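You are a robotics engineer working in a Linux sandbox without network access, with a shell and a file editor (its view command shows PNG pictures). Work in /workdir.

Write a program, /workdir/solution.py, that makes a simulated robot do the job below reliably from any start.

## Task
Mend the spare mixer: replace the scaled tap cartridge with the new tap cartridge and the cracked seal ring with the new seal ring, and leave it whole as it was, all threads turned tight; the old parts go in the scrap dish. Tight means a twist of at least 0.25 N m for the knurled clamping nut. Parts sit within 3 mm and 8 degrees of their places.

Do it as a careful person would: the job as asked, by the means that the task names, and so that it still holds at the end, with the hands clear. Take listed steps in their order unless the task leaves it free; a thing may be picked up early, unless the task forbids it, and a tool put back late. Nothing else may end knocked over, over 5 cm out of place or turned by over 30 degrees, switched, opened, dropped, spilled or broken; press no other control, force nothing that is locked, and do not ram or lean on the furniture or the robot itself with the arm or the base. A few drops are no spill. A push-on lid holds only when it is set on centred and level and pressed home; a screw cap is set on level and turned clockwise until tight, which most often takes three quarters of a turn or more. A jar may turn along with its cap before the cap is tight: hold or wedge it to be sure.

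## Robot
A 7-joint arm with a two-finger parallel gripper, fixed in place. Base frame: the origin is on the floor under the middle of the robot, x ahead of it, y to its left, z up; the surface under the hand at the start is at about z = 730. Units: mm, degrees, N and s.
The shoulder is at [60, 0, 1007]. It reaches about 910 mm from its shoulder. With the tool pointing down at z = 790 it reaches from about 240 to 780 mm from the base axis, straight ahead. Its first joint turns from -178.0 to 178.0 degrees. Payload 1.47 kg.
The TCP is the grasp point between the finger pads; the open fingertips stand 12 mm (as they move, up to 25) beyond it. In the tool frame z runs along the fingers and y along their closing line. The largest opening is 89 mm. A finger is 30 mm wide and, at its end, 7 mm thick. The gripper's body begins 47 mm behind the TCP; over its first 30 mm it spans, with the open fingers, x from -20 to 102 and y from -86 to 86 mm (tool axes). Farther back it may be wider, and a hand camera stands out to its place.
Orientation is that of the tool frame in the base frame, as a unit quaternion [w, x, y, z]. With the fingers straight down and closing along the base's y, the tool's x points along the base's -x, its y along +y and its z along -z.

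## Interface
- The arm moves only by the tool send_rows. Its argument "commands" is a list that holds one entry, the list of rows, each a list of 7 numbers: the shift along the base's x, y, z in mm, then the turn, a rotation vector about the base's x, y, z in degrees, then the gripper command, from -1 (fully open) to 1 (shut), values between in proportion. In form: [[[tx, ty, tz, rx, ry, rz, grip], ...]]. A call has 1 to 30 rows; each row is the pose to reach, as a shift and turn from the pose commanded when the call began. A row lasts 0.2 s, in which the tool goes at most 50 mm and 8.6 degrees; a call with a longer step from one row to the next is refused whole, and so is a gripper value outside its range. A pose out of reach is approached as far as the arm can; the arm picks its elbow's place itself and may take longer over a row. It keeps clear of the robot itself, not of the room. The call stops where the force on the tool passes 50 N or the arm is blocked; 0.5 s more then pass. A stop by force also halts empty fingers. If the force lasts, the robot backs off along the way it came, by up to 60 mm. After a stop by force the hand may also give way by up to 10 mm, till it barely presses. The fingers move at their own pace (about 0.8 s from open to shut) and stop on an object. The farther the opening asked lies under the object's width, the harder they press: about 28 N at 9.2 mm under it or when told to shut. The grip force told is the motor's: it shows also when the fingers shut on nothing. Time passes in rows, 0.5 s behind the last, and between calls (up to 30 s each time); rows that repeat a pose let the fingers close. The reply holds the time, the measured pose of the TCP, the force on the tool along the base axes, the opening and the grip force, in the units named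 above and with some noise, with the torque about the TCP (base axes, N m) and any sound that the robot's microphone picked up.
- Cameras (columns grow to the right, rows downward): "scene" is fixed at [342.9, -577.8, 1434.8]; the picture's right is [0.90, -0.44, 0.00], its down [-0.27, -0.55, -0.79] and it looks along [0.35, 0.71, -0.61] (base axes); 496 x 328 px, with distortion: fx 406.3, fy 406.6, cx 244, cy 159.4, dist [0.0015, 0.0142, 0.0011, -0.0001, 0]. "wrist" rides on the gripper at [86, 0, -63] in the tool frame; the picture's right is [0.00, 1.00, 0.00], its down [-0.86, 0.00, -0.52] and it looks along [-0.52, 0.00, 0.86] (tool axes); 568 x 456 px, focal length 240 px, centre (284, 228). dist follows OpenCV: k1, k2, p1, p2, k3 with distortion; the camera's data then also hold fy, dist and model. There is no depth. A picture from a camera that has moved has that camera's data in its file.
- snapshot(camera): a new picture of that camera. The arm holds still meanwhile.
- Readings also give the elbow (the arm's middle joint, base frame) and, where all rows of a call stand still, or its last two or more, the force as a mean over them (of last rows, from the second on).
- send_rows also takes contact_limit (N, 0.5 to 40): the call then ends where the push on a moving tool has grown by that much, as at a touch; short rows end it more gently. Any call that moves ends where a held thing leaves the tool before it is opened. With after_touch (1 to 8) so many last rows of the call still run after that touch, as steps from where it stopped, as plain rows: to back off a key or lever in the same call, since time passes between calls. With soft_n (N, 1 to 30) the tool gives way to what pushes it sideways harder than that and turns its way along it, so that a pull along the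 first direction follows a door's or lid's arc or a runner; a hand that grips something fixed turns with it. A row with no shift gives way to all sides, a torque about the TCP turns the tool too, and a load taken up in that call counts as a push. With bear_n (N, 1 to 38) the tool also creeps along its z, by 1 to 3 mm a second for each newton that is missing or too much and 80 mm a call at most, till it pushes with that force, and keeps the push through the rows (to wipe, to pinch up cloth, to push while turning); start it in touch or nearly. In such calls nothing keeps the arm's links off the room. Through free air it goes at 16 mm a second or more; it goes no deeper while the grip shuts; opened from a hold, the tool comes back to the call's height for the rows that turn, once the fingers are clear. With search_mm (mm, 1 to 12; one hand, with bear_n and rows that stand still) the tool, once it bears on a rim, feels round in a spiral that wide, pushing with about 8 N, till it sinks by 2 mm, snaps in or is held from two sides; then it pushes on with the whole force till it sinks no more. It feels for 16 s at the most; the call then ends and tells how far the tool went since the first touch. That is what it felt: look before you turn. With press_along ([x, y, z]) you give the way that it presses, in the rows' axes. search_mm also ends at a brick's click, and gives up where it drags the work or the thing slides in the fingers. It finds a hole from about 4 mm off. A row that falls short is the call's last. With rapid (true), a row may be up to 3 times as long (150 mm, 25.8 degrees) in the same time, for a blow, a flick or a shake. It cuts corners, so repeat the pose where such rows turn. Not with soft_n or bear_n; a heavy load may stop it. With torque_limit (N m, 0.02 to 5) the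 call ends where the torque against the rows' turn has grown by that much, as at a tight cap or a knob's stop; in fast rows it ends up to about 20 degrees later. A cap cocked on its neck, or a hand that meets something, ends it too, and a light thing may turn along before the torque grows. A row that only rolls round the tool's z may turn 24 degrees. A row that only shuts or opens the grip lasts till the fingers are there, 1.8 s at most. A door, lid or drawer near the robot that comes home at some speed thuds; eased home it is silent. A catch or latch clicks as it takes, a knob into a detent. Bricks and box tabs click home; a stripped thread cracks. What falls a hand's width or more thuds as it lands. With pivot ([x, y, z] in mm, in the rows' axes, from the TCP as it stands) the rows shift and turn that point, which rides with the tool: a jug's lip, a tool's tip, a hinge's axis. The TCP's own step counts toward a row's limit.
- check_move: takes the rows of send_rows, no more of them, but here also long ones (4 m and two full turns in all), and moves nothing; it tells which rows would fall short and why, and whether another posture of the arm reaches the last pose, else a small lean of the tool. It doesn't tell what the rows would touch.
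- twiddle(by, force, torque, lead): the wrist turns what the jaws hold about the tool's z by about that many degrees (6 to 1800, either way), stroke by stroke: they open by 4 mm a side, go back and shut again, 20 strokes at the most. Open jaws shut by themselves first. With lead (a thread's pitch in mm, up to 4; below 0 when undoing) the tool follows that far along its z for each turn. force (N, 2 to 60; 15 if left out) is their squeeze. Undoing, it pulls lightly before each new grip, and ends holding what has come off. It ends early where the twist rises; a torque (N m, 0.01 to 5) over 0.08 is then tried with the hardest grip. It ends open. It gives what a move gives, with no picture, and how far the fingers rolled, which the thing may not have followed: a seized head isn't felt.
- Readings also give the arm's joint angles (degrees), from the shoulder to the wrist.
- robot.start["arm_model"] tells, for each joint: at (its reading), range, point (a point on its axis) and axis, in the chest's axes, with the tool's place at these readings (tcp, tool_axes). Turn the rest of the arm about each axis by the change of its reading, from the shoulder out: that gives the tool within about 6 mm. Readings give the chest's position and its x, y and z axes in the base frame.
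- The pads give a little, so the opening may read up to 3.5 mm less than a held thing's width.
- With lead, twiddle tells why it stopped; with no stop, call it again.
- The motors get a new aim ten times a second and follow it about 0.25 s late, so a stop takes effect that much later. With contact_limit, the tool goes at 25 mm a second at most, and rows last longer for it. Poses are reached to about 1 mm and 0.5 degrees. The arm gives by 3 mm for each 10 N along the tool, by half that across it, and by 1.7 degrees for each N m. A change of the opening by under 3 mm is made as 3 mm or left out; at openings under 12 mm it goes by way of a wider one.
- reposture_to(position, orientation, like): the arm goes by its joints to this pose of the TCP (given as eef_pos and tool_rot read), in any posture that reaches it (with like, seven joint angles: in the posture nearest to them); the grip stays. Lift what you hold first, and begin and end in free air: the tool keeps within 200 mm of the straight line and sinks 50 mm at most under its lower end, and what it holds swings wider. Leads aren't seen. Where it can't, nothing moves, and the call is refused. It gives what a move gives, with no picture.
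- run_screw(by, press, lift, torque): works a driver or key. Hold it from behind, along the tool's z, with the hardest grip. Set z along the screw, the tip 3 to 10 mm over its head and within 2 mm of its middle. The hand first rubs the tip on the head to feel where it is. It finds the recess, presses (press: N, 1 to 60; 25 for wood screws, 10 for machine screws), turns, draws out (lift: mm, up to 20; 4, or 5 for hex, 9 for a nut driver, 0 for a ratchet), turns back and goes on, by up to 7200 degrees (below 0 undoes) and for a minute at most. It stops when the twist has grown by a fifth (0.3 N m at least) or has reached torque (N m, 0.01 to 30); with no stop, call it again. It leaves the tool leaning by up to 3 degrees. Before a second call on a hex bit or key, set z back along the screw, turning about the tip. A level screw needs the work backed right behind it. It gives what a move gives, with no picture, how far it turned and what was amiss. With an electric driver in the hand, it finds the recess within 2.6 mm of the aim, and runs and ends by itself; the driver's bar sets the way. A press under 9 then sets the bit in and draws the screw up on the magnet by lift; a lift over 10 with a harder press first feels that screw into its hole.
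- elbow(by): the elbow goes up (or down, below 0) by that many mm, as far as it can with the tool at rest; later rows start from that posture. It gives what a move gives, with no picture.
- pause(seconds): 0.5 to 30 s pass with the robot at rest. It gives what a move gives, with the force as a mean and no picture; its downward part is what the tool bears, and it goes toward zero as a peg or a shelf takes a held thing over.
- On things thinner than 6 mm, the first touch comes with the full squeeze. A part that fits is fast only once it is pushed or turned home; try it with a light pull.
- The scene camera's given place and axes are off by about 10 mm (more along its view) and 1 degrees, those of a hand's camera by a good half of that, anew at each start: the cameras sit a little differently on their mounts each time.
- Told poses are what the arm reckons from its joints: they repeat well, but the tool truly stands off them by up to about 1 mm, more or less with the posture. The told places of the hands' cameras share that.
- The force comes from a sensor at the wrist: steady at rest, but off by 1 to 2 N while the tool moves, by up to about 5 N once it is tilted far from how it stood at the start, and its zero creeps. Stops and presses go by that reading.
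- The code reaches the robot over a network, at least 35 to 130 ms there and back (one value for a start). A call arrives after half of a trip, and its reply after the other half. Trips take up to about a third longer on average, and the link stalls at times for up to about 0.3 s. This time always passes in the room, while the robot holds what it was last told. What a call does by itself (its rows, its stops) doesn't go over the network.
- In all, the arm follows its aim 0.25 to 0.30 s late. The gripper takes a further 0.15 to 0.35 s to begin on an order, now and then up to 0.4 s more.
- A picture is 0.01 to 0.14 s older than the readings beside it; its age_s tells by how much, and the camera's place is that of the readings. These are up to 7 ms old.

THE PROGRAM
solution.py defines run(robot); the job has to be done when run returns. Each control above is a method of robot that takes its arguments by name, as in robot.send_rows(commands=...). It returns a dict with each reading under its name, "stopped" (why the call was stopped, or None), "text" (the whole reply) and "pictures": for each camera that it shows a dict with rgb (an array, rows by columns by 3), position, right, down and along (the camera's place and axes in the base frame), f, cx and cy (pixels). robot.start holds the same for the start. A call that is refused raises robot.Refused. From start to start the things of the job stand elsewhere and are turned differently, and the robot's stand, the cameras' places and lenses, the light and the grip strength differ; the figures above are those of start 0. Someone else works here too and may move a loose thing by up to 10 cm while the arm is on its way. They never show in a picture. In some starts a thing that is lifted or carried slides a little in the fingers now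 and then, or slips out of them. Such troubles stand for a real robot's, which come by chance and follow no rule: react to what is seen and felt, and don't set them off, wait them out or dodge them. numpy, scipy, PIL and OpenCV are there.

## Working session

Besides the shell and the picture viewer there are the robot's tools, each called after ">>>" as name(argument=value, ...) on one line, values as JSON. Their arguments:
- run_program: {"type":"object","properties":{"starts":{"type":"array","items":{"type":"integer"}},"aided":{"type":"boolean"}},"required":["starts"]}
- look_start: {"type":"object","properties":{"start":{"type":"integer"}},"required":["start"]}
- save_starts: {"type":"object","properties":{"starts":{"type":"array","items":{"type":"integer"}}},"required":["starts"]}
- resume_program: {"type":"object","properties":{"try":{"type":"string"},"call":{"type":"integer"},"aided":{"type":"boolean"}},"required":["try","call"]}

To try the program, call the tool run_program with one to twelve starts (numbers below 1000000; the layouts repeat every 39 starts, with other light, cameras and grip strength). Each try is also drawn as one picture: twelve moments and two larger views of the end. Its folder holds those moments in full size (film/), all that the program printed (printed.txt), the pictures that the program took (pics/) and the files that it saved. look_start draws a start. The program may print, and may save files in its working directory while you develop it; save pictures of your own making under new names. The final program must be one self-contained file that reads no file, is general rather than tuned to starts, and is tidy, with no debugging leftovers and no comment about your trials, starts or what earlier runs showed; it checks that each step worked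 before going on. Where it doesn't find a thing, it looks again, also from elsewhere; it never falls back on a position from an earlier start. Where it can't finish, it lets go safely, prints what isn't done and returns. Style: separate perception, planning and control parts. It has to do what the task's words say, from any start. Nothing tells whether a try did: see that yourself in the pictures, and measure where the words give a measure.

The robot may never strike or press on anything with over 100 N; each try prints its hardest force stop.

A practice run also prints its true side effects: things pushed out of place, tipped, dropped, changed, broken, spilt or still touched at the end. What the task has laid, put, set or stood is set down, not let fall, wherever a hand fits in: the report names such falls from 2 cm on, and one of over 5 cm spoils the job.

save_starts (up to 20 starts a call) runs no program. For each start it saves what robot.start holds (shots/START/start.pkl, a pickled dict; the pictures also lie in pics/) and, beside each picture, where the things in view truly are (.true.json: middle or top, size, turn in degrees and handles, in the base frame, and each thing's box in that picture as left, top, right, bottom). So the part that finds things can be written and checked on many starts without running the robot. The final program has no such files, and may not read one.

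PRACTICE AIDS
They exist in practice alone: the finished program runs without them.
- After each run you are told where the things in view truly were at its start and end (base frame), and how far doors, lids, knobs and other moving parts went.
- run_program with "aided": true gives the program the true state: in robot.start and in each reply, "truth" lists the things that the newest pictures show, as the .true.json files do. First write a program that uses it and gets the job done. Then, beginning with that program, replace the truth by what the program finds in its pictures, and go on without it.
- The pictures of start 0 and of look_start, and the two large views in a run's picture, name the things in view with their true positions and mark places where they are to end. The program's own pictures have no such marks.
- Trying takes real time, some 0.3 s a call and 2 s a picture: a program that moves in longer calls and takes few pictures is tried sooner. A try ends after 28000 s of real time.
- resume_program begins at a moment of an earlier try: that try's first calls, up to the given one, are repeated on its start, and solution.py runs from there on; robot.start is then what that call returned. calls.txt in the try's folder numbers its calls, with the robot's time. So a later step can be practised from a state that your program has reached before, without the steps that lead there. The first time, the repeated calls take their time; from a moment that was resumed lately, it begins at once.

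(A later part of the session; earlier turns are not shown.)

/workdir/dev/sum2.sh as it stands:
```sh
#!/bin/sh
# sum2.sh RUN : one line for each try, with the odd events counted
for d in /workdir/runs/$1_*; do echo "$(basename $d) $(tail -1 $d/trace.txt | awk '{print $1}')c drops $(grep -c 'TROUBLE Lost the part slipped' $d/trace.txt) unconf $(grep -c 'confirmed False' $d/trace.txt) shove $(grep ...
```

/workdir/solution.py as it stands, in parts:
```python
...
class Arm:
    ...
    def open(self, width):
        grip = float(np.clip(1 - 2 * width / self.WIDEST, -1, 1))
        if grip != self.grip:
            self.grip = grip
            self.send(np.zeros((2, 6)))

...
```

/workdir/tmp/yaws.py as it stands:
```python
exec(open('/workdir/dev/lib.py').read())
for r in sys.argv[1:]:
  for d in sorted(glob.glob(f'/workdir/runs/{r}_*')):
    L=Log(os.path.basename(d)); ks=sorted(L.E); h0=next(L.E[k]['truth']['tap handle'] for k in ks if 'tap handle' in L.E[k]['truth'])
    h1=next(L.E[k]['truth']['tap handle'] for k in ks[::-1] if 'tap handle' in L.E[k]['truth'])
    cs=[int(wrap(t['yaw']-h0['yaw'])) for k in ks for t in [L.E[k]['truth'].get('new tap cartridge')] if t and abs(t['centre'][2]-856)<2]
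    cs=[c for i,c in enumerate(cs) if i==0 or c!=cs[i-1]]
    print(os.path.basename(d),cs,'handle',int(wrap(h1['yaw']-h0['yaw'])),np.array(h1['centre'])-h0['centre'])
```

>>> run_program(starts=[139,140,141,142,143,144,145,146,147,148,149,150], aided=true)

```text
start 139: the program ran to its end; ended at 951 s after 360 calls; force stops 0; side effects: none; picture: runs/082_start139/film.png
truly, at the start (base frame, mm): new tap cartridge middle [565.0, -42.0, 764.0], turned 8.0 degrees; new seal ring middle [684.0, -108.0, 734.0], turned 150.0 degrees; dome cover middle [715.0, 58.0, 854.0], turned -90.0 degrees; tap handle middle [715.0, 19.0, 889.0], turned -90.0 degrees; scrap dish top [696.0, -257.0, 734.0], turned -91.0 degrees
truly, at the end (base frame, mm): dome cover middle [715.0, 58.0, 854.0], turned -90.0 degrees; tap handle middle [715.0, 19.0, 889.0], turned -91.0 degrees; scaled tap cartridge middle [700.0, -272.0, 768.0], turned 119.0 degrees; cracked seal ring middle [700.0, -272.0, 738.0], turned 120.0 degrees; scrap dish top [696.0, -257.0, 734.0], turned -91.0 degrees; tap leaflet middle [961.0, 40.0, 863.0], turned -84.0 degrees; scrap dish middle [696.0, -257.0, 744.0], turned -91.0 degrees
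The mixer is mended.

start 140: the program ran to its end; ended at 731 s after 282 calls; force stops 0; side effects: none; picture: runs/082_start140/film.png
truly, at the start (base frame, mm): new tap cartridge middle [616.0, 309.0, 764.0], turned 61.0 degrees; new seal ring middle [469.0, 280.0, 734.0], turned -79.0 degrees; dome cover middle [615.0, 158.0, 854.0], turned -90.0 degrees; tap handle middle [615.0, 119.0, 889.0], turned -90.0 degrees; scrap dish top [552.0, -47.0, 734.0], turned -73.0 degrees; scrap dish middle [552.0, -47.0, 744.0], turned -73.0 degrees
truly, at the end (base frame, mm): dome cover middle [615.0, 158.0, 854.0], turned -91.0 degrees; tap handle middle [615.0, 119.0, 889.0], turned -89.0 degrees; scaled tap cartridge middle [558.0, -60.0, 768.0], turned 167.0 degrees; cracked seal ring middle [557.0, -61.0, 738.0], turned 169.0 degrees; scrap dish top [552.0, -47.0, 734.0], turned -73.0 degrees; tap leaflet middle [840.0, 170.0, 863.0], turned -90.0 degrees; scrap dish middle [552.0, -47.0, 744.0], turned -73.0 degrees
The mixer is mended.

start 141: the program ran to its end; ended at 701 s after 271 calls; force stops 0; side effects: none; picture: runs/082_start141/film.png
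truly, at the start (base frame, mm): new tap cartridge middle [459.0, 102.0, 764.0], turned 127.0 degrees; new seal ring middle [555.0, 231.0, 734.0], turned 136.0 degrees; dome cover middle [615.0, 8.0, 854.0], turned -90.0 degrees; tap handle middle [615.0, -31.0, 889.0], turned -90.0 degrees; scrap dish top [616.0, -257.0, 734.0], turned -78.0 degrees
truly, at the end (base frame, mm): dome cover middle [615.0, 8.0, 854.0], turned 146.0 degrees; tap handle middle [615.0, -31.0, 889.0], turned -91.0 degrees; scaled tap cartridge middle [620.0, -269.0, 768.0], turned 163.0 degrees; cracked seal ring middle [619.0, -269.0, 738.0], turned 157.0 degrees; scrap dish top [616.0, -257.0, 734.0], turned -78.0 degrees; tap leaflet middle [804.0, 76.0, 863.0], turned -100.0 degrees; scrap dish middle [616.0, -257.0, 744.0], turned -78.0 degrees
The mixer is mended.

start 142: the program ran to its end; ended at 971 s after 389 calls; force stops 0; side effects: none; picture: runs/082_start142/film.png
truly, at the start (base frame, mm): new tap cartridge middle [716.0, 85.0, 764.0], turned -133.0 degrees; new seal ring middle [608.0, 111.0, 734.0], turned -93.0 degrees; dome cover middle [615.0, -42.0, 854.0], turned -90.0 degrees; tap handle middle [615.0, -81.0, 889.0], turned -90.0 degrees; scrap dish top [489.0, -301.0, 734.0], turned -100.0 degrees; scrap dish middle [489.0, -301.0, 744.0], turned -100.0 degrees
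truly, at the end (base frame, mm): dome cover middle [615.0, -42.0, 854.0], turned -84.0 degrees; tap handle middle [615.0, -81.0, 889.0], turned -91.0 degrees; scaled tap cartridge middle [489.0, -288.0, 768.0], turned -100.0 degrees; cracked seal ring middle [489.0, -288.0, 738.0], turned -99.0 degrees; scrap dish top [489.0, -301.0, 734.0], turned -100.0 degrees; tap leaflet middle [875.0, -67.0, 863.0], turned -88.0 degrees; scrap dish middle [489.0, -301.0, 744.0], turned -100.0 degrees
The mixer is mended.

start 143: the program ran to its end; ended at 734 s after 292 calls; force stops 0; side effects: none; picture: runs/082_start143/film.png
truly, at the start (base frame, mm): new tap cartridge middle [607.0, 270.0, 764.0], turned 46.0 degrees; new seal ring middle [752.0, 168.0, 734.0], turned 146.0 degrees; dome cover middle [615.0, 8.0, 854.0], turned -90.0 degrees; tap handle middle [615.0, -31.0, 889.0], turned -90.0 degrees; scrap dish top [617.0, -253.0, 734.0], turned -130.0 degrees
truly, at the end (base frame, mm): dome cover middle [615.0, 8.0, 854.0], turned -88.0 degrees; tap handle middle [615.0, -31.0, 889.0], turned -90.0 degrees; scaled tap cartridge middle [609.0, -264.0, 768.0], turned 142.0 degrees; cracked seal ring middle [609.0, -264.0, 738.0], turned 143.0 degrees; scrap dish top [617.0, -253.0, 734.0], turned -130.0 degrees; tap leaflet middle [854.0, -111.0, 863.0], turned -95.0 degrees; scrap dish middle [617.0, -253.0, 744.0], turned -130.0 degrees
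The mixer is mended.

start 144: the program ran to its end; ended at 775 s after 298 calls; force stops 0; side effects: none; picture: runs/082_start144/film.png
truly, at the start (base frame, mm): new tap cartridge middle [686.0, -3.0, 764.0], turned -124.0 degrees; new seal ring middle [481.0, 153.0, 734.0], turned -21.0 degrees; dome cover middle [615.0, 58.0, 854.0], turned -90.0 degrees; tap handle middle [615.0, 19.0, 889.0], turned -90.0 degrees; scrap dish top [503.0, -219.0, 734.0], turned -94.0 degrees; scrap dish middle [503.0, -219.0, 744.0], turned -94.0 degrees
truly, at the end (base frame, mm): dome cover middle [615.0, 58.0, 854.0], turned -152.0 degrees; tap handle middle [616.0, 19.0, 889.0], turned -89.0 degrees; scaled tap cartridge middle [505.0, -202.0, 768.0], turned -122.0 degrees; cracked seal ring middle [504.0, -203.0, 738.0], turned -121.0 degrees; scrap dish top [503.0, -219.0, 734.0], turned -94.0 degrees; tap leaflet middle [851.0, 104.0, 863.0], turned -92.0 degrees; scrap dish middle [503.0, -219.0, 744.0], turned -94.0 degrees
The mixer is mended.

start 145: the program ran to its end; ended at 974 s after 381 calls; force stops 1, the hardest at 50 N; side effects: none; picture: runs/082_start145/film.png
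truly, at the start (base frame, mm): new tap cartridge middle [694.0, 270.0, 764.0], turned 38.0 degrees; new seal ring middle [636.0, 6.0, 734.0], turned 111.0 degrees; dome cover middle [715.0, 58.0, 854.0], turned -90.0 degrees; tap handle middle [715.0, 19.0, 889.0], turned -90.0 degrees; scrap dish top [700.0, -193.0, 734.0], turned -127.0 degrees
truly, at the end (base frame, mm): dome cover middle [715.0, 58.0, 854.0], turned 175.0 degrees; tap handle middle [713.0, 19.0, 889.0], turned -93.0 degrees; scaled tap cartridge middle [701.0, -191.0, 768.0], turned 143.0 degrees; cracked seal ring middle [701.0, -191.0, 738.0], turned 141.0 degrees; scrap dish top [700.0, -193.0, 734.0], turned -127.0 degrees; tap leaflet middle [943.0, 14.0, 863.0], turned -82.0 degrees; scrap dish middle [700.0, -193.0, 744.0], turned -127.0 degrees
The mixer is mended.

start 146: the program ran to its end; ended at 906 s after 361 calls; force stops 0; side effects: none; picture: runs/082_start146/film.png
truly, at the start (base frame, mm): new tap cartridge middle [586.0, -108.0, 764.0], turned -120.0 degrees; new seal ring middle [465.0, 53.0, 734.0], turned 176.0 degrees; dome cover middle [665.0, 8.0, 854.0], turned -90.0 degrees; tap handle middle [665.0, -31.0, 889.0], turned -90.0 degrees; scrap dish top [655.0, -251.0, 734.0], turned -126.0 degrees
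truly, at the end (base frame, mm): dome cover middle [665.0, 8.0, 854.0], turned -88.0 degrees; tap handle middle [665.0, -31.0, 889.0], turned -90.0 degrees; scaled tap cartridge middle [656.0, -248.0, 768.0], turned 143.0 degrees; cracked seal ring middle [657.0, -248.0, 738.0], turned 145.0 degrees; scrap dish top [655.0, -251.0, 734.0], turned -126.0 degrees; tap leaflet middle [923.0, -61.0, 863.0], turned -89.0 degrees; scrap dish middle [655.0, -251.0, 744.0], turned -126.0 degrees
The mixer is mended.

start 147: the program ran to its end; ended at 1090 s after 442 calls; force stops 0; side effects: none; picture: runs/082_start147/film.png
truly, at the start (base frame, mm): new tap cartridge middle [427.0, 128.0, 764.0], turned 115.0 degrees; new seal ring middle [706.0, -88.0, 734.0], turned -137.0 degrees; dome cover middle [615.0, -92.0, 854.0], turned -90.0 degrees; tap handle middle [615.0, -131.0, 889.0], turned -90.0 degrees; scrap dish top [618.0, -270.0, 734.0], turned -113.0 degrees; scrap dish middle [618.0, -270.0, 744.0], turned -113.0 degrees
truly, at the end (base frame, mm): dome cover middle [615.0, -92.0, 854.0], turned -145.0 degrees; tap handle middle [614.0, -131.0, 889.0], turned -92.0 degrees; scaled tap cartridge middle [654.0, -238.0, 768.0], turned -82.0 degrees; cracked seal ring middle [569.0, -306.0, 738.0], turned 158.0 degrees; scrap dish top [618.0, -270.0, 734.0], turned -113.0 degrees; scrap dish middle [618.0, -270.0, 744.0], turned -113.0 degrees; tap leaflet middle [869.0, -116.0, 863.0], turned -91.0 degrees
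The mixer is mended.

start 148: the program ran to its end; ended at 767 s after 309 calls; force stops 0; side effects: none; picture: runs/082_start148/film.png
truly, at the start (base frame, mm): new tap cartridge middle [596.0, 93.0, 764.0], turned 15.0 degrees; new seal ring middle [652.0, 314.0, 734.0], turned -121.0 degrees; dome cover middle [665.0, 108.0, 854.0], turned -90.0 degrees; tap handle middle [665.0, 69.0, 889.0], turned -90.0 degrees; scrap dish top [630.0, -161.0, 734.0], turned -86.0 degrees
truly, at the end (base frame, mm): dome cover middle [665.0, 108.0, 854.0], turned -101.0 degrees; tap handle middle [666.0, 69.0, 889.0], turned -89.0 degrees; scaled tap cartridge middle [632.0, -176.0, 768.0], turned 124.0 degrees; cracked seal ring middle [631.0, -177.0, 738.0], turned 127.0 degrees; scrap dish top [630.0, -161.0, 734.0], turned -86.0 degrees; tap leaflet middle [848.0, 114.0, 863.0], turned -97.0 degrees; scrap dish middle [630.0, -161.0, 744.0], turned -86.0 degrees
The mixer is mended.

start 149: the program ran to its end; ended at 670 s after 272 calls; force stops 0; side effects: none; picture: runs/082_start149/film.png
truly, at the start (base frame, mm): new tap cartridge middle [721.0, 53.0, 764.0], turned -54.0 degrees; new seal ring middle [756.0, 127.0, 734.0], turned -33.0 degrees; dome cover middle [665.0, 107.0, 854.0], turned -90.0 degrees; tap handle middle [665.0, 68.0, 889.0], turned -90.0 degrees; scrap dish top [634.0, -247.0, 734.0], turned -119.0 degrees
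truly, at the end (base frame, mm): dome cover middle [665.0, 107.0, 854.0], turned 167.0 degrees; tap handle middle [665.0, 69.0, 889.0], turned -89.0 degrees; scaled tap cartridge middle [626.0, -259.0, 768.0], turned -149.0 degrees; cracked seal ring middle [626.0, -259.0, 738.0], turned -147.0 degrees; scrap dish top [634.0, -247.0, 734.0], turned -119.0 degrees; tap leaflet middle [909.0, 71.0, 863.0], turned -90.0 degrees; scrap dish middle [634.0, -247.0, 744.0], turned -119.0 degrees
The mixer is mended.

start 150: the program ran to its end; ended at 786 s after 316 calls; force stops 0; side effects: none; picture: runs/082_start150/film.png
truly, at the start (base frame, mm): new tap cartridge middle [720.0, 298.0, 764.0], turned 69.0 degrees; new seal ring middle [676.0, 203.0, 734.0], turned -155.0 degrees; dome cover middle [665.0, 57.0, 854.0], turned -90.0 degrees; tap handle middle [665.0, 18.0, 889.0], turned -90.0 degrees; scrap dish top [595.0, -178.0, 734.0], turned -98.0 degrees
truly, at the end (base frame, mm): dome cover middle [665.0, 58.0, 854.0], turned -89.0 degrees; tap handle middle [665.0, 18.0, 889.0], turned -90.0 degrees; scaled tap cartridge middle [593.0, -190.0, 768.0], turned 171.0 degrees; cracked seal ring middle [594.0, -190.0, 738.0], turned 175.0 degrees; scrap dish top [595.0, -178.0, 734.0], turned -98.0 degrees; tap leaflet middle [839.0, -83.0, 863.0], turned -92.0 degrees; scrap dish middle [595.0, -178.0, 744.0], turned -98.0 degrees
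The mixer is mended.
```

```bash
cd /workdir; dev/sum2.sh 082 3; python3 tmp/yaws.py 082
```

```text
082_start139 360c drops 4 unconf 0 shove 4 
082_start140 282c drops 1 unconf 0 shove 0 
082_start141 271c drops 1 unconf 0 shove 0 
082_start142 389c drops 5 unconf 0 shove 0 
082_start143 292c drops 1 unconf 0 shove 0 
082_start144 298c drops 2 unconf 0 shove 0 
082_start145 381c drops 3 unconf 0 shove 0 
 42 * send_rows {} [568.3 -92.6 796.7] F [1.6 1.3 5.3] w 11.6 j -16 5 -8 stopped in row 5: the force on the tool passed its limit 
 42 TROUBLE Trouble the hand met something on its way at [568.3 -92.6 796.7] w 11.6
 43 TROUBLE Lost the fingers are empty at [563.8 -92.5 835.1] w 0.0
082_start146 361c drops 2 unconf 0 shove 0 
 203 TROUBLE Trouble the fingers did not get hold of the clamping nut at [665.1 258.3 787.3] w 64.3
082_start147 442c drops 7 unconf 0 shove 0 
082_start148 309c drops 1 unconf 0 shove 0 
 280 TROUBLE Trouble the fingers did not get hold of the handle at [539.8 207.7 789.7] w 64.1
082_start149 272c drops 1 unconf 0 shove 0 
082_start150 316c drops 2 unconf 0 shove 0 
082_start139 [0, -1, 0, -2] handle -1 [0. 0. 0.]
082_start140 [0, -1, 0] handle 1 [0. 0. 0.]
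082_start141 [0, -2, 0] handle -1 [0. 0. 0.]
082_start142 [-1] handle -1 [0. 0. 0.]
082_start143 [0, 2, 1] handle 0 [0. 0. 0.]
082_start144 [-1, -2, -1, 1] handle 1 [1. 0. 0.]
082_start145 [0, 1, 0, 1, 0] handle -3 [-2.  0.  0.]
082_start146 [2, 1] handle 0 [0. 0. 0.]
082_start147 [0, 1, -2] handle -2 [-1.  0.  0.]
082_start148 [0, 1] handle 1 [1. 0. 0.]
082_start149 [-1, 0] handle 1 [0. 1. 0.]
082_start150 [0, -1, 0] handle 0 [0. 0. 0.]
```

```bash
cd /workdir; t(){ awk -v a=$2 -v b=$3 '$1>=a && $1<=b' runs/$1/trace.txt | sed -E 's/ +/ /g; s/out of reach, approached as far as the arm can/OOR/' | cut -c1-165; echo; }; t 082_start145 26 56; grep -E "dome" runs/080_start129/trace.txt | grep -v "take \|grasp" | sed -E 's/ +/ /g' | cut -c1-150; t 080_start129 228 250 | grep -E "hold|held|transfer"
```

```text
 27 hold kept 0.35 [531.4 87.6 823.4] yaw -150 tilt 0 | err [ 0.4 -0.4 0.4] truth yaw -150 tilt 0
 30 * send_rows {'contact_limit': 3} [564.4 106.9 757.2] F [0.1 0.2 0.2] w 43.6 j 0 12 18 stopped in row 13: touch
 33 locate handle [33] 0.45 [531.5 88.4 743. ] yaw -151 tilt 0 | err [ 0.5 0.4 -0. ] truth yaw -150 tilt 0 0.3s
 33 take_off dome cover
 33 grasp dome cover
 37 held w 52.8 [715.2 57.7 862. ] lean 0 j7 9/5
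 38 * send_rows {} [715.3 57.2 873.7] F [ 0.1 0.1 -0.4] w 52.8 j -1 10 8 heard: pop
 39 put
 41 hold kept 0.28 [565. -92.4 830.3] yaw -90 tilt 0 | err [0. 0.6 0.3] truth yaw -90 tilt 0
 42 * send_rows {} [568.3 -92.6 796.7] F [1.6 1.3 5.3] w 11.6 j -16 5 -8 stopped in row 5: the force on the tool passed its limit at 50 N (the readings are from afte
 42 TROUBLE Trouble the hand met something on its way at [568.3 -92.6 796.7] w 11.6
 42 take_off dome cover
 42 put
 43 TROUBLE Lost the fingers are empty at [563.8 -92.5 835.1] w 0.0
 43 let_go
 46 take_off dome cover
 48 locate dome cover [48] 0.54/0.29/0.26 [569.1 -87.7 750.5] yaw -0 tilt 0 | err [ 0.1 -0.7 0.5] truth yaw -90 tilt 0 1.4s
 54 confirmed True 0.43/0.50/0.15/0.43 [569.3 -87.8 750.5] yaw -3 tilt 0 | err [ 0.3 -0.8 0.5] truth yaw -90 tilt 0
 54 take_off clamping nut
 54 grasp clamping nut

 31 take_off dome cover
 45 locate dome cover [45] 0.53 [464.8 208.6 750.5] yaw -60 tilt 0 | err [-0.2 1.6 0.5] truth yaw -60 tilt 0 0.1s
 227 press_on dome cover
 231 locate dome cover [231] 0.58 [464.9 208.3 750.5] yaw -60 tilt 0 | err [-0.1 1.3 0.5] truth yaw -60 tilt 0 0.1s
 236 TROUBLE Trouble the fingers did not get hold of the dome cover at [465.1 208.2 803.2] w 71.5
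 236 press_on dome cover
 238 locate dome cover [238] 0.00/0.51/0.28/0.18 [519.2 247.3 750.5] yaw 0 tilt 0 | err [0.2 1.3 0.5] truth yaw -46 tilt 0 1.3s
 246 locate dome cover [246] 0.56 [519. 247.7 750.5] yaw -61 tilt 0 | err [-0. 1.7 0.5] truth yaw -46 tilt 0 0.1s
 236 TROUBLE Trouble the fingers did not get hold of the dome cover at [465.1 208.2 803.2] w 71.5
 244 transfer w 52.6 lean 0 roll 28 0.1s
 249 held w 53.2 [518.8 247.1 757.8] lean 0 j7 32/28
```

```bash
cd /workdir; cat dev/build.sh; dev/build.sh final; wc solution.py; head -40 solution.py; python -c "import ast;ast.parse(open('solution.py').read())"; awk 'length>120' solution.py | wc -l; grep -n -i -E "debug|trace|pickle|open\(|truth" solution.py | head
```

```text
#!/bin/sh
# build.sh [final | stress P SEED]
cd /workdir
cat src/[0-8]_*.py > solution.py
[ "$1" = final ] || cat dev/debug.py >> solution.py
[ "$1" = stress ] && echo "STRESS, SEED = $2, $3" >> solution.py
python3 -m py_compile solution.py
  2577  14629 123041 solution.py
"""Mend a mixer tap: strip it, renew its cartridge and seal ring, and put it together again.

The parts of this file: geometry, the things, perception, planning, control, the skills that join
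those three, and the job.  Units are mm, degrees, N and N m.  A pose is a 4 x 4 matrix in the
robot's base frame.
"""
import contextlib
import copy
import itertools
import re
from collections import Counter, namedtuple

import cv2
import numpy as np
from scipy.spatial.transform import Rotation


class Trouble(Exception):
    """A step did not work out."""


# =====================================================================================
# Geometry
# =====================================================================================

UP = np.array([0.0, 0.0, 1.0])


def wrap(angle):
    return (angle + 180.0) % 360.0 - 180.0


def unit(vector):
    vector = np.asarray(vector, float)
    return vector / np.maximum(np.linalg.norm(vector, axis=-1, keepdims=True), 1e-9)


def heading(vector):
    return float(np.degrees(np.arctan2(vector[1], vector[0])))

0
1727:    def open(self, width):
1734:        self.open(0)
1986:        self.arm.open(grip.opening)
1995:            self.arm.open(grip.opening)
2023:            self.arm.open(grip.opening)
2081:        self.arm.open(self.grip.width + 11)
2096:        arm.open(self.grip.opening)
2114:        self.arm.open(opening or self.grip.opening)
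```

>>> run_program(starts=[156,157,158,159,160,161,162,163,164,165,166,167], aided=false)

```text
start 156: the program ran to its end; ended at 840 s after 336 calls; force stops 0; side effects: none; picture: runs/083_start156/film.png
truly, at the start (base frame, mm): new tap cartridge middle [674.0, 258.0, 764.0], turned 98.0 degrees; new seal ring middle [471.0, 36.0, 734.0], turned 53.0 degrees; dome cover middle [665.0, 58.0, 854.0], turned -90.0 degrees; tap handle middle [665.0, 19.0, 889.0], turned -90.0 degrees; scrap dish top [706.0, -168.0, 734.0], turned -92.0 degrees
truly, at the end (base frame, mm): dome cover middle [665.0, 58.0, 854.0], turned -93.0 degrees; tap handle middle [664.0, 19.0, 889.0], turned -91.0 degrees; scaled tap cartridge middle [679.0, -211.0, 768.0], turned -123.0 degrees; cracked seal ring middle [708.0, -167.0, 738.0], turned -138.0 degrees; scrap dish top [706.0, -168.0, 734.0], turned -92.0 degrees; tap leaflet middle [921.0, 2.0, 863.0], turned -87.0 degrees; scrap dish middle [706.0, -168.0, 744.0], turned -92.0 degrees
The mixer is mended.

start 157: the program ran to its end; ended at 2497 s after 917 calls; force stops 0; side effects: none; picture: runs/083_start157/film.png
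truly, at the start (base frame, mm): new tap cartridge middle [715.0, 239.0, 764.0], turned -175.0 degrees; new seal ring middle [506.0, 95.0, 734.0], turned 70.0 degrees; dome cover middle [615.0, 7.0, 854.0], turned -90.0 degrees; tap handle middle [615.0, -32.0, 889.0], turned -90.0 degrees; scrap dish top [632.0, -182.0, 734.0], turned -67.0 degrees
truly, at the end (base frame, mm): dome cover middle [615.0, 7.0, 854.0], turned -88.0 degrees; tap handle middle [616.0, -31.0, 889.0], turned -88.0 degrees; scaled tap cartridge middle [464.0, 33.0, 764.0], turned -59.0 degrees; cracked seal ring middle [636.0, -194.0, 738.0], turned -153.0 degrees; scrap dish top [632.0, -182.0, 734.0], turned -67.0 degrees; scrap dish middle [632.0, -182.0, 744.0], turned -67.0 degrees; tap leaflet middle [862.0, -130.0, 863.0], turned -88.0 degrees
Not done: put the old parts in the scrap dish (it does not come right); see that the old parts are in the scrap dish (it does not come right)

start 158: the program ran to its end; ended at 690 s after 280 calls; force stops 0; side effects: none; picture: runs/083_start158/film.png
truly, at the start (base frame, mm): new tap cartridge middle [726.0, 219.0, 764.0], turned -176.0 degrees; new seal ring middle [470.0, 222.0, 734.0], turned -30.0 degrees; dome cover middle [615.0, 58.0, 854.0], turned -90.0 degrees; tap handle middle [615.0, 19.0, 889.0], turned -90.0 degrees; scrap dish top [630.0, -181.0, 734.0], turned -123.0 degrees; scrap dish middle [630.0, -181.0, 744.0], turned -123.0 degrees
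truly, at the end (base frame, mm): dome cover middle [615.0, 58.0, 854.0], turned -90.0 degrees; tap handle middle [615.0, 19.0, 889.0], turned -89.0 degrees; scaled tap cartridge middle [624.0, -193.0, 768.0], turned 147.0 degrees; cracked seal ring middle [622.0, -194.0, 738.0], turned 150.0 degrees; scrap dish top [630.0, -181.0, 734.0], turned -123.0 degrees; tap leaflet middle [874.0, 28.0, 863.0], turned -90.0 degrees; scrap dish middle [630.0, -181.0, 744.0], turned -123.0 degrees
The mixer is mended.

start 159: the program ran to its end; ended at 675 s after 271 calls; force stops 0; side effects: none; picture: runs/083_start159/film.png
truly, at the start (base frame, mm): new tap cartridge middle [673.0, -97.0, 764.0], turned 35.0 degrees; new seal ring middle [739.0, 206.0, 734.0], turned 57.0 degrees; dome cover middle [615.0, 8.0, 854.0], turned -90.0 degrees; tap handle middle [615.0, -31.0, 889.0], turned -90.0 degrees; scrap dish top [521.0, -218.0, 734.0], turned -65.0 degrees
truly, at the end (base frame, mm): dome cover middle [615.0, 8.0, 854.0], turned -89.0 degrees; tap handle middle [616.0, -31.0, 889.0], turned -89.0 degrees; scaled tap cartridge middle [531.0, -232.0, 768.0], turned 147.0 degrees; cracked seal ring middle [530.0, -231.0, 738.0], turned 147.0 degrees; scrap dish top [522.0, -219.0, 734.0], turned -65.0 degrees; tap leaflet middle [860.0, -64.0, 863.0], turned -86.0 degrees; scrap dish middle [522.0, -219.0, 744.0], turned -65.0 degrees
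The mixer is mended.

start 160: the program ran to its end; ended at 814 s after 336 calls; force stops 0; side effects: none; picture: runs/083_start160/film.png
truly, at the start (base frame, mm): new tap cartridge middle [520.0, 18.0, 764.0], turned 2.0 degrees; new seal ring middle [674.0, 190.0, 734.0], turned 96.0 degrees; dome cover middle [715.0, 58.0, 854.0], turned -90.0 degrees; tap handle middle [715.0, 19.0, 889.0], turned -90.0 degrees; scrap dish top [673.0, -128.0, 734.0], turned -66.0 degrees; scrap dish middle [673.0, -128.0, 744.0], turned -66.0 degrees
truly, at the end (base frame, mm): dome cover middle [715.0, 58.0, 854.0], turned -90.0 degrees; tap handle middle [714.0, 19.0, 889.0], turned -91.0 degrees; scaled tap cartridge middle [649.0, -106.0, 768.0], turned -38.0 degrees; cracked seal ring middle [681.0, -141.0, 738.0], turned -72.0 degrees; scrap dish top [674.0, -128.0, 734.0], turned -65.0 degrees; tap leaflet middle [936.0, 102.0, 863.0], turned -95.0 degrees; scrap dish middle [674.0, -128.0, 744.0], turned -65.0 degrees
The mixer is mended.

start 161: the program ran to its end; ended at 701 s after 287 calls; force stops 0; side effects: none; picture: runs/083_start161/film.png
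truly, at the start (base frame, mm): new tap cartridge middle [742.0, 158.0, 764.0], turned -40.0 degrees; new seal ring middle [479.0, 154.0, 734.0], turned -160.0 degrees; dome cover middle [715.0, 58.0, 854.0], turned -90.0 degrees; tap handle middle [715.0, 19.0, 889.0], turned -90.0 degrees; scrap dish top [702.0, -299.0, 734.0], turned -83.0 degrees
truly, at the end (base frame, mm): dome cover middle [715.0, 58.0, 854.0], turned -90.0 degrees; tap handle middle [715.0, 19.0, 889.0], turned -89.0 degrees; scaled tap cartridge middle [702.0, -296.0, 768.0], turned 127.0 degrees; cracked seal ring middle [702.0, -297.0, 738.0], turned 129.0 degrees; scrap dish top [701.0, -298.0, 734.0], turned -83.0 degrees; tap leaflet middle [974.0, 9.0, 863.0], turned -89.0 degrees; scrap dish middle [701.0, -298.0, 744.0], turned -83.0 degrees
The mixer is mended.

start 162: the program ran to its end; ended at 720 s after 289 calls; force stops 0; side effects: none; picture: runs/083_start162/film.png
truly, at the start (base frame, mm): new tap cartridge middle [357.0, -355.0, 764.0], turned 110.0 degrees; new seal ring middle [433.0, -589.0, 734.0], turned 129.0 degrees; dome cover middle [440.0, -500.0, 854.0], turned -135.0 degrees; tap handle middle [412.0, -528.0, 889.0], turned -135.0 degrees; scrap dish top [251.0, -622.0, 734.0], turned -107.0 degrees
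truly, at the end (base frame, mm): dome cover middle [440.0, -500.0, 854.0], turned -134.0 degrees; tap handle middle [412.0, -528.0, 889.0], turned -135.0 degrees; scaled tap cartridge middle [239.0, -631.0, 768.0], turned 73.0 degrees; cracked seal ring middle [238.0, -631.0, 738.0], turned 72.0 degrees; scrap dish top [251.0, -622.0, 734.0], turned -107.0 degrees; tap leaflet middle [536.0, -709.0, 863.0], turned -135.0 degrees; scrap dish middle [251.0, -622.0, 744.0], turned -107.0 degrees
The mixer is mended.

start 163: the program ran to its end; ended at 776 s after 318 calls; force stops 0; side effects: none; picture: runs/083_start163/film.png
truly, at the start (base frame, mm): new tap cartridge middle [516.0, 390.0, 764.0], turned -7.0 degrees; new seal ring middle [539.0, 132.0, 734.0], turned 90.0 degrees; dome cover middle [665.0, 108.0, 854.0], turned -90.0 degrees; tap handle middle [665.0, 69.0, 889.0], turned -90.0 degrees; scrap dish top [660.0, -136.0, 734.0], turned -62.0 degrees
truly, at the end (base frame, mm): dome cover middle [665.0, 108.0, 854.0], turned -89.0 degrees; tap handle middle [666.0, 69.0, 889.0], turned -89.0 degrees; scaled tap cartridge middle [666.0, -148.0, 768.0], turned 146.0 degrees; cracked seal ring middle [667.0, -148.0, 738.0], turned 150.0 degrees; scrap dish top [660.0, -136.0, 734.0], turned -62.0 degrees; tap leaflet middle [822.0, 196.0, 863.0], turned -90.0 degrees; scrap dish middle [660.0, -136.0, 744.0], turned -62.0 degrees
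The mixer is mended.

start 164: the program ran to its end; ended at 706 s after 283 calls; force stops 0; side effects: none; picture: runs/083_start164/film.png
truly, at the start (base frame, mm): new tap cartridge middle [746.0, 312.0, 764.0], turned -19.0 degrees; new seal ring middle [412.0, 171.0, 734.0], turned 35.0 degrees; dome cover middle [615.0, 108.0, 854.0], turned -90.0 degrees; tap handle middle [615.0, 69.0, 889.0], turned -90.0 degrees; scrap dish top [549.0, -189.0, 734.0], turned -65.0 degrees
truly, at the end (base frame, mm): dome cover middle [615.0, 108.0, 854.0], turned -89.0 degrees; tap handle middle [616.0, 69.0, 889.0], turned -89.0 degrees; scaled tap cartridge middle [539.0, -175.0, 768.0], turned -94.0 degrees; cracked seal ring middle [540.0, -176.0, 738.0], turned -91.0 degrees; scrap dish top [549.0, -189.0, 734.0], turned -65.0 degrees; tap leaflet middle [820.0, 4.0, 863.0], turned -101.0 degrees; scrap dish middle [549.0, -189.0, 744.0], turned -65.0 degrees
The mixer is mended.

start 165: the program ran to its end; ended at 782 s after 324 calls; force stops 0; side effects: none; picture: runs/083_start165/film.png
truly, at the start (base frame, mm): new tap cartridge middle [772.0, 412.0, 764.0], turned -4.0 degrees; new seal ring middle [647.0, 351.0, 734.0], turned 38.0 degrees; dome cover middle [665.0, 158.0, 854.0], turned -90.0 degrees; tap handle middle [665.0, 119.0, 889.0], turned -90.0 degrees; scrap dish top [642.0, -55.0, 734.0], turned -109.0 degrees
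truly, at the end (base frame, mm): dome cover middle [665.0, 158.0, 854.0], turned -89.0 degrees; tap handle middle [665.0, 119.0, 889.0], turned -90.0 degrees; scaled tap cartridge middle [632.0, -82.0, 768.0], turned 161.0 degrees; cracked seal ring middle [632.0, -83.0, 738.0], turned 161.0 degrees; scrap dish top [642.0, -55.0, 734.0], turned -109.0 degrees; tap leaflet middle [895.0, 30.0, 863.0], turned -94.0 degrees; scrap dish middle [642.0, -55.0, 744.0], turned -109.0 degrees
The mixer is mended.

start 166: the program ran to its end; ended at 1008 s after 372 calls; force stops 0; side effects: none; picture: runs/083_start166/film.png
truly, at the start (base frame, mm): new tap cartridge middle [807.0, 90.0, 764.0], turned -32.0 degrees; new seal ring middle [754.0, 205.0, 734.0], turned 171.0 degrees; dome cover middle [715.0, 108.0, 854.0], turned -90.0 degrees; tap handle middle [715.0, 69.0, 889.0], turned -90.0 degrees; scrap dish top [679.0, -132.0, 734.0], turned -88.0 degrees
truly, at the end (base frame, mm): dome cover middle [715.0, 108.0, 854.0], turned -91.0 degrees; tap handle middle [713.0, 69.0, 889.0], turned -92.0 degrees; scaled tap cartridge middle [679.0, -144.0, 768.0], turned 152.0 degrees; cracked seal ring middle [679.0, -145.0, 738.0], turned 157.0 degrees; scrap dish top [679.0, -132.0, 734.0], turned -88.0 degrees; tap leaflet middle [974.0, 60.0, 863.0], turned -88.0 degrees; scrap dish middle [679.0, -132.0, 744.0], turned -88.0 degrees
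The mixer is mended.

start 167: the program ran to its end; ended at 714 s after 278 calls; force stops 0; side effects: none; picture: runs/083_start167/film.png
truly, at the start (base frame, mm): new tap cartridge middle [647.0, 206.0, 764.0], turned 153.0 degrees; new seal ring middle [559.0, 196.0, 734.0], turned -133.0 degrees; dome cover middle [615.0, 57.0, 854.0], turned -90.0 degrees; tap handle middle [615.0, 18.0, 889.0], turned -90.0 degrees; scrap dish top [500.0, -234.0, 734.0], turned -122.0 degrees; scrap dish middle [500.0, -234.0, 744.0], turned -122.0 degrees
truly, at the end (base frame, mm): dome cover middle [615.0, 57.0, 854.0], turned -90.0 degrees; tap handle middle [616.0, 19.0, 889.0], turned -89.0 degrees; scaled tap cartridge middle [507.0, -219.0, 768.0], turned -122.0 degrees; cracked seal ring middle [507.0, -220.0, 738.0], turned -120.0 degrees; scrap dish top [500.0, -234.0, 734.0], turned -122.0 degrees; tap leaflet middle [834.0, -103.0, 863.0], turned -84.0 degrees; scrap dish middle [500.0, -234.0, 744.0], turned -122.0 degrees
The mixer is mended.
```

```bash
cd /workdir; cat runs/083_start157/printed.txt | head -30; ls runs/083_start157; wc -l runs/083_start157/calls.txt; sed -n 1,12p runs/083_start157/calls.txt | cut -c1-220; ls runs/083_start157/pics | wc -l
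```

```text
Not done: put the old parts in the scrap dish (it does not come right); see that the old parts are in the scrap dish (it does not come right)
calls.txt
film
film.png
pics
printed.txt
solution.py
917 runs/083_start157/calls.txt
1 2.6 s send_rows
2 2.7 s snapshot
3 7.3 s send_rows
4 10.7 s send_rows
5 10.7 s snapshot
6 21.2 s send_rows
7 21.2 s snapshot
8 24.3 s send_rows
9 24.4 s snapshot
10 27.4 s send_rows
11 27.5 s snapshot
12 32.2 s send_rows
464
```

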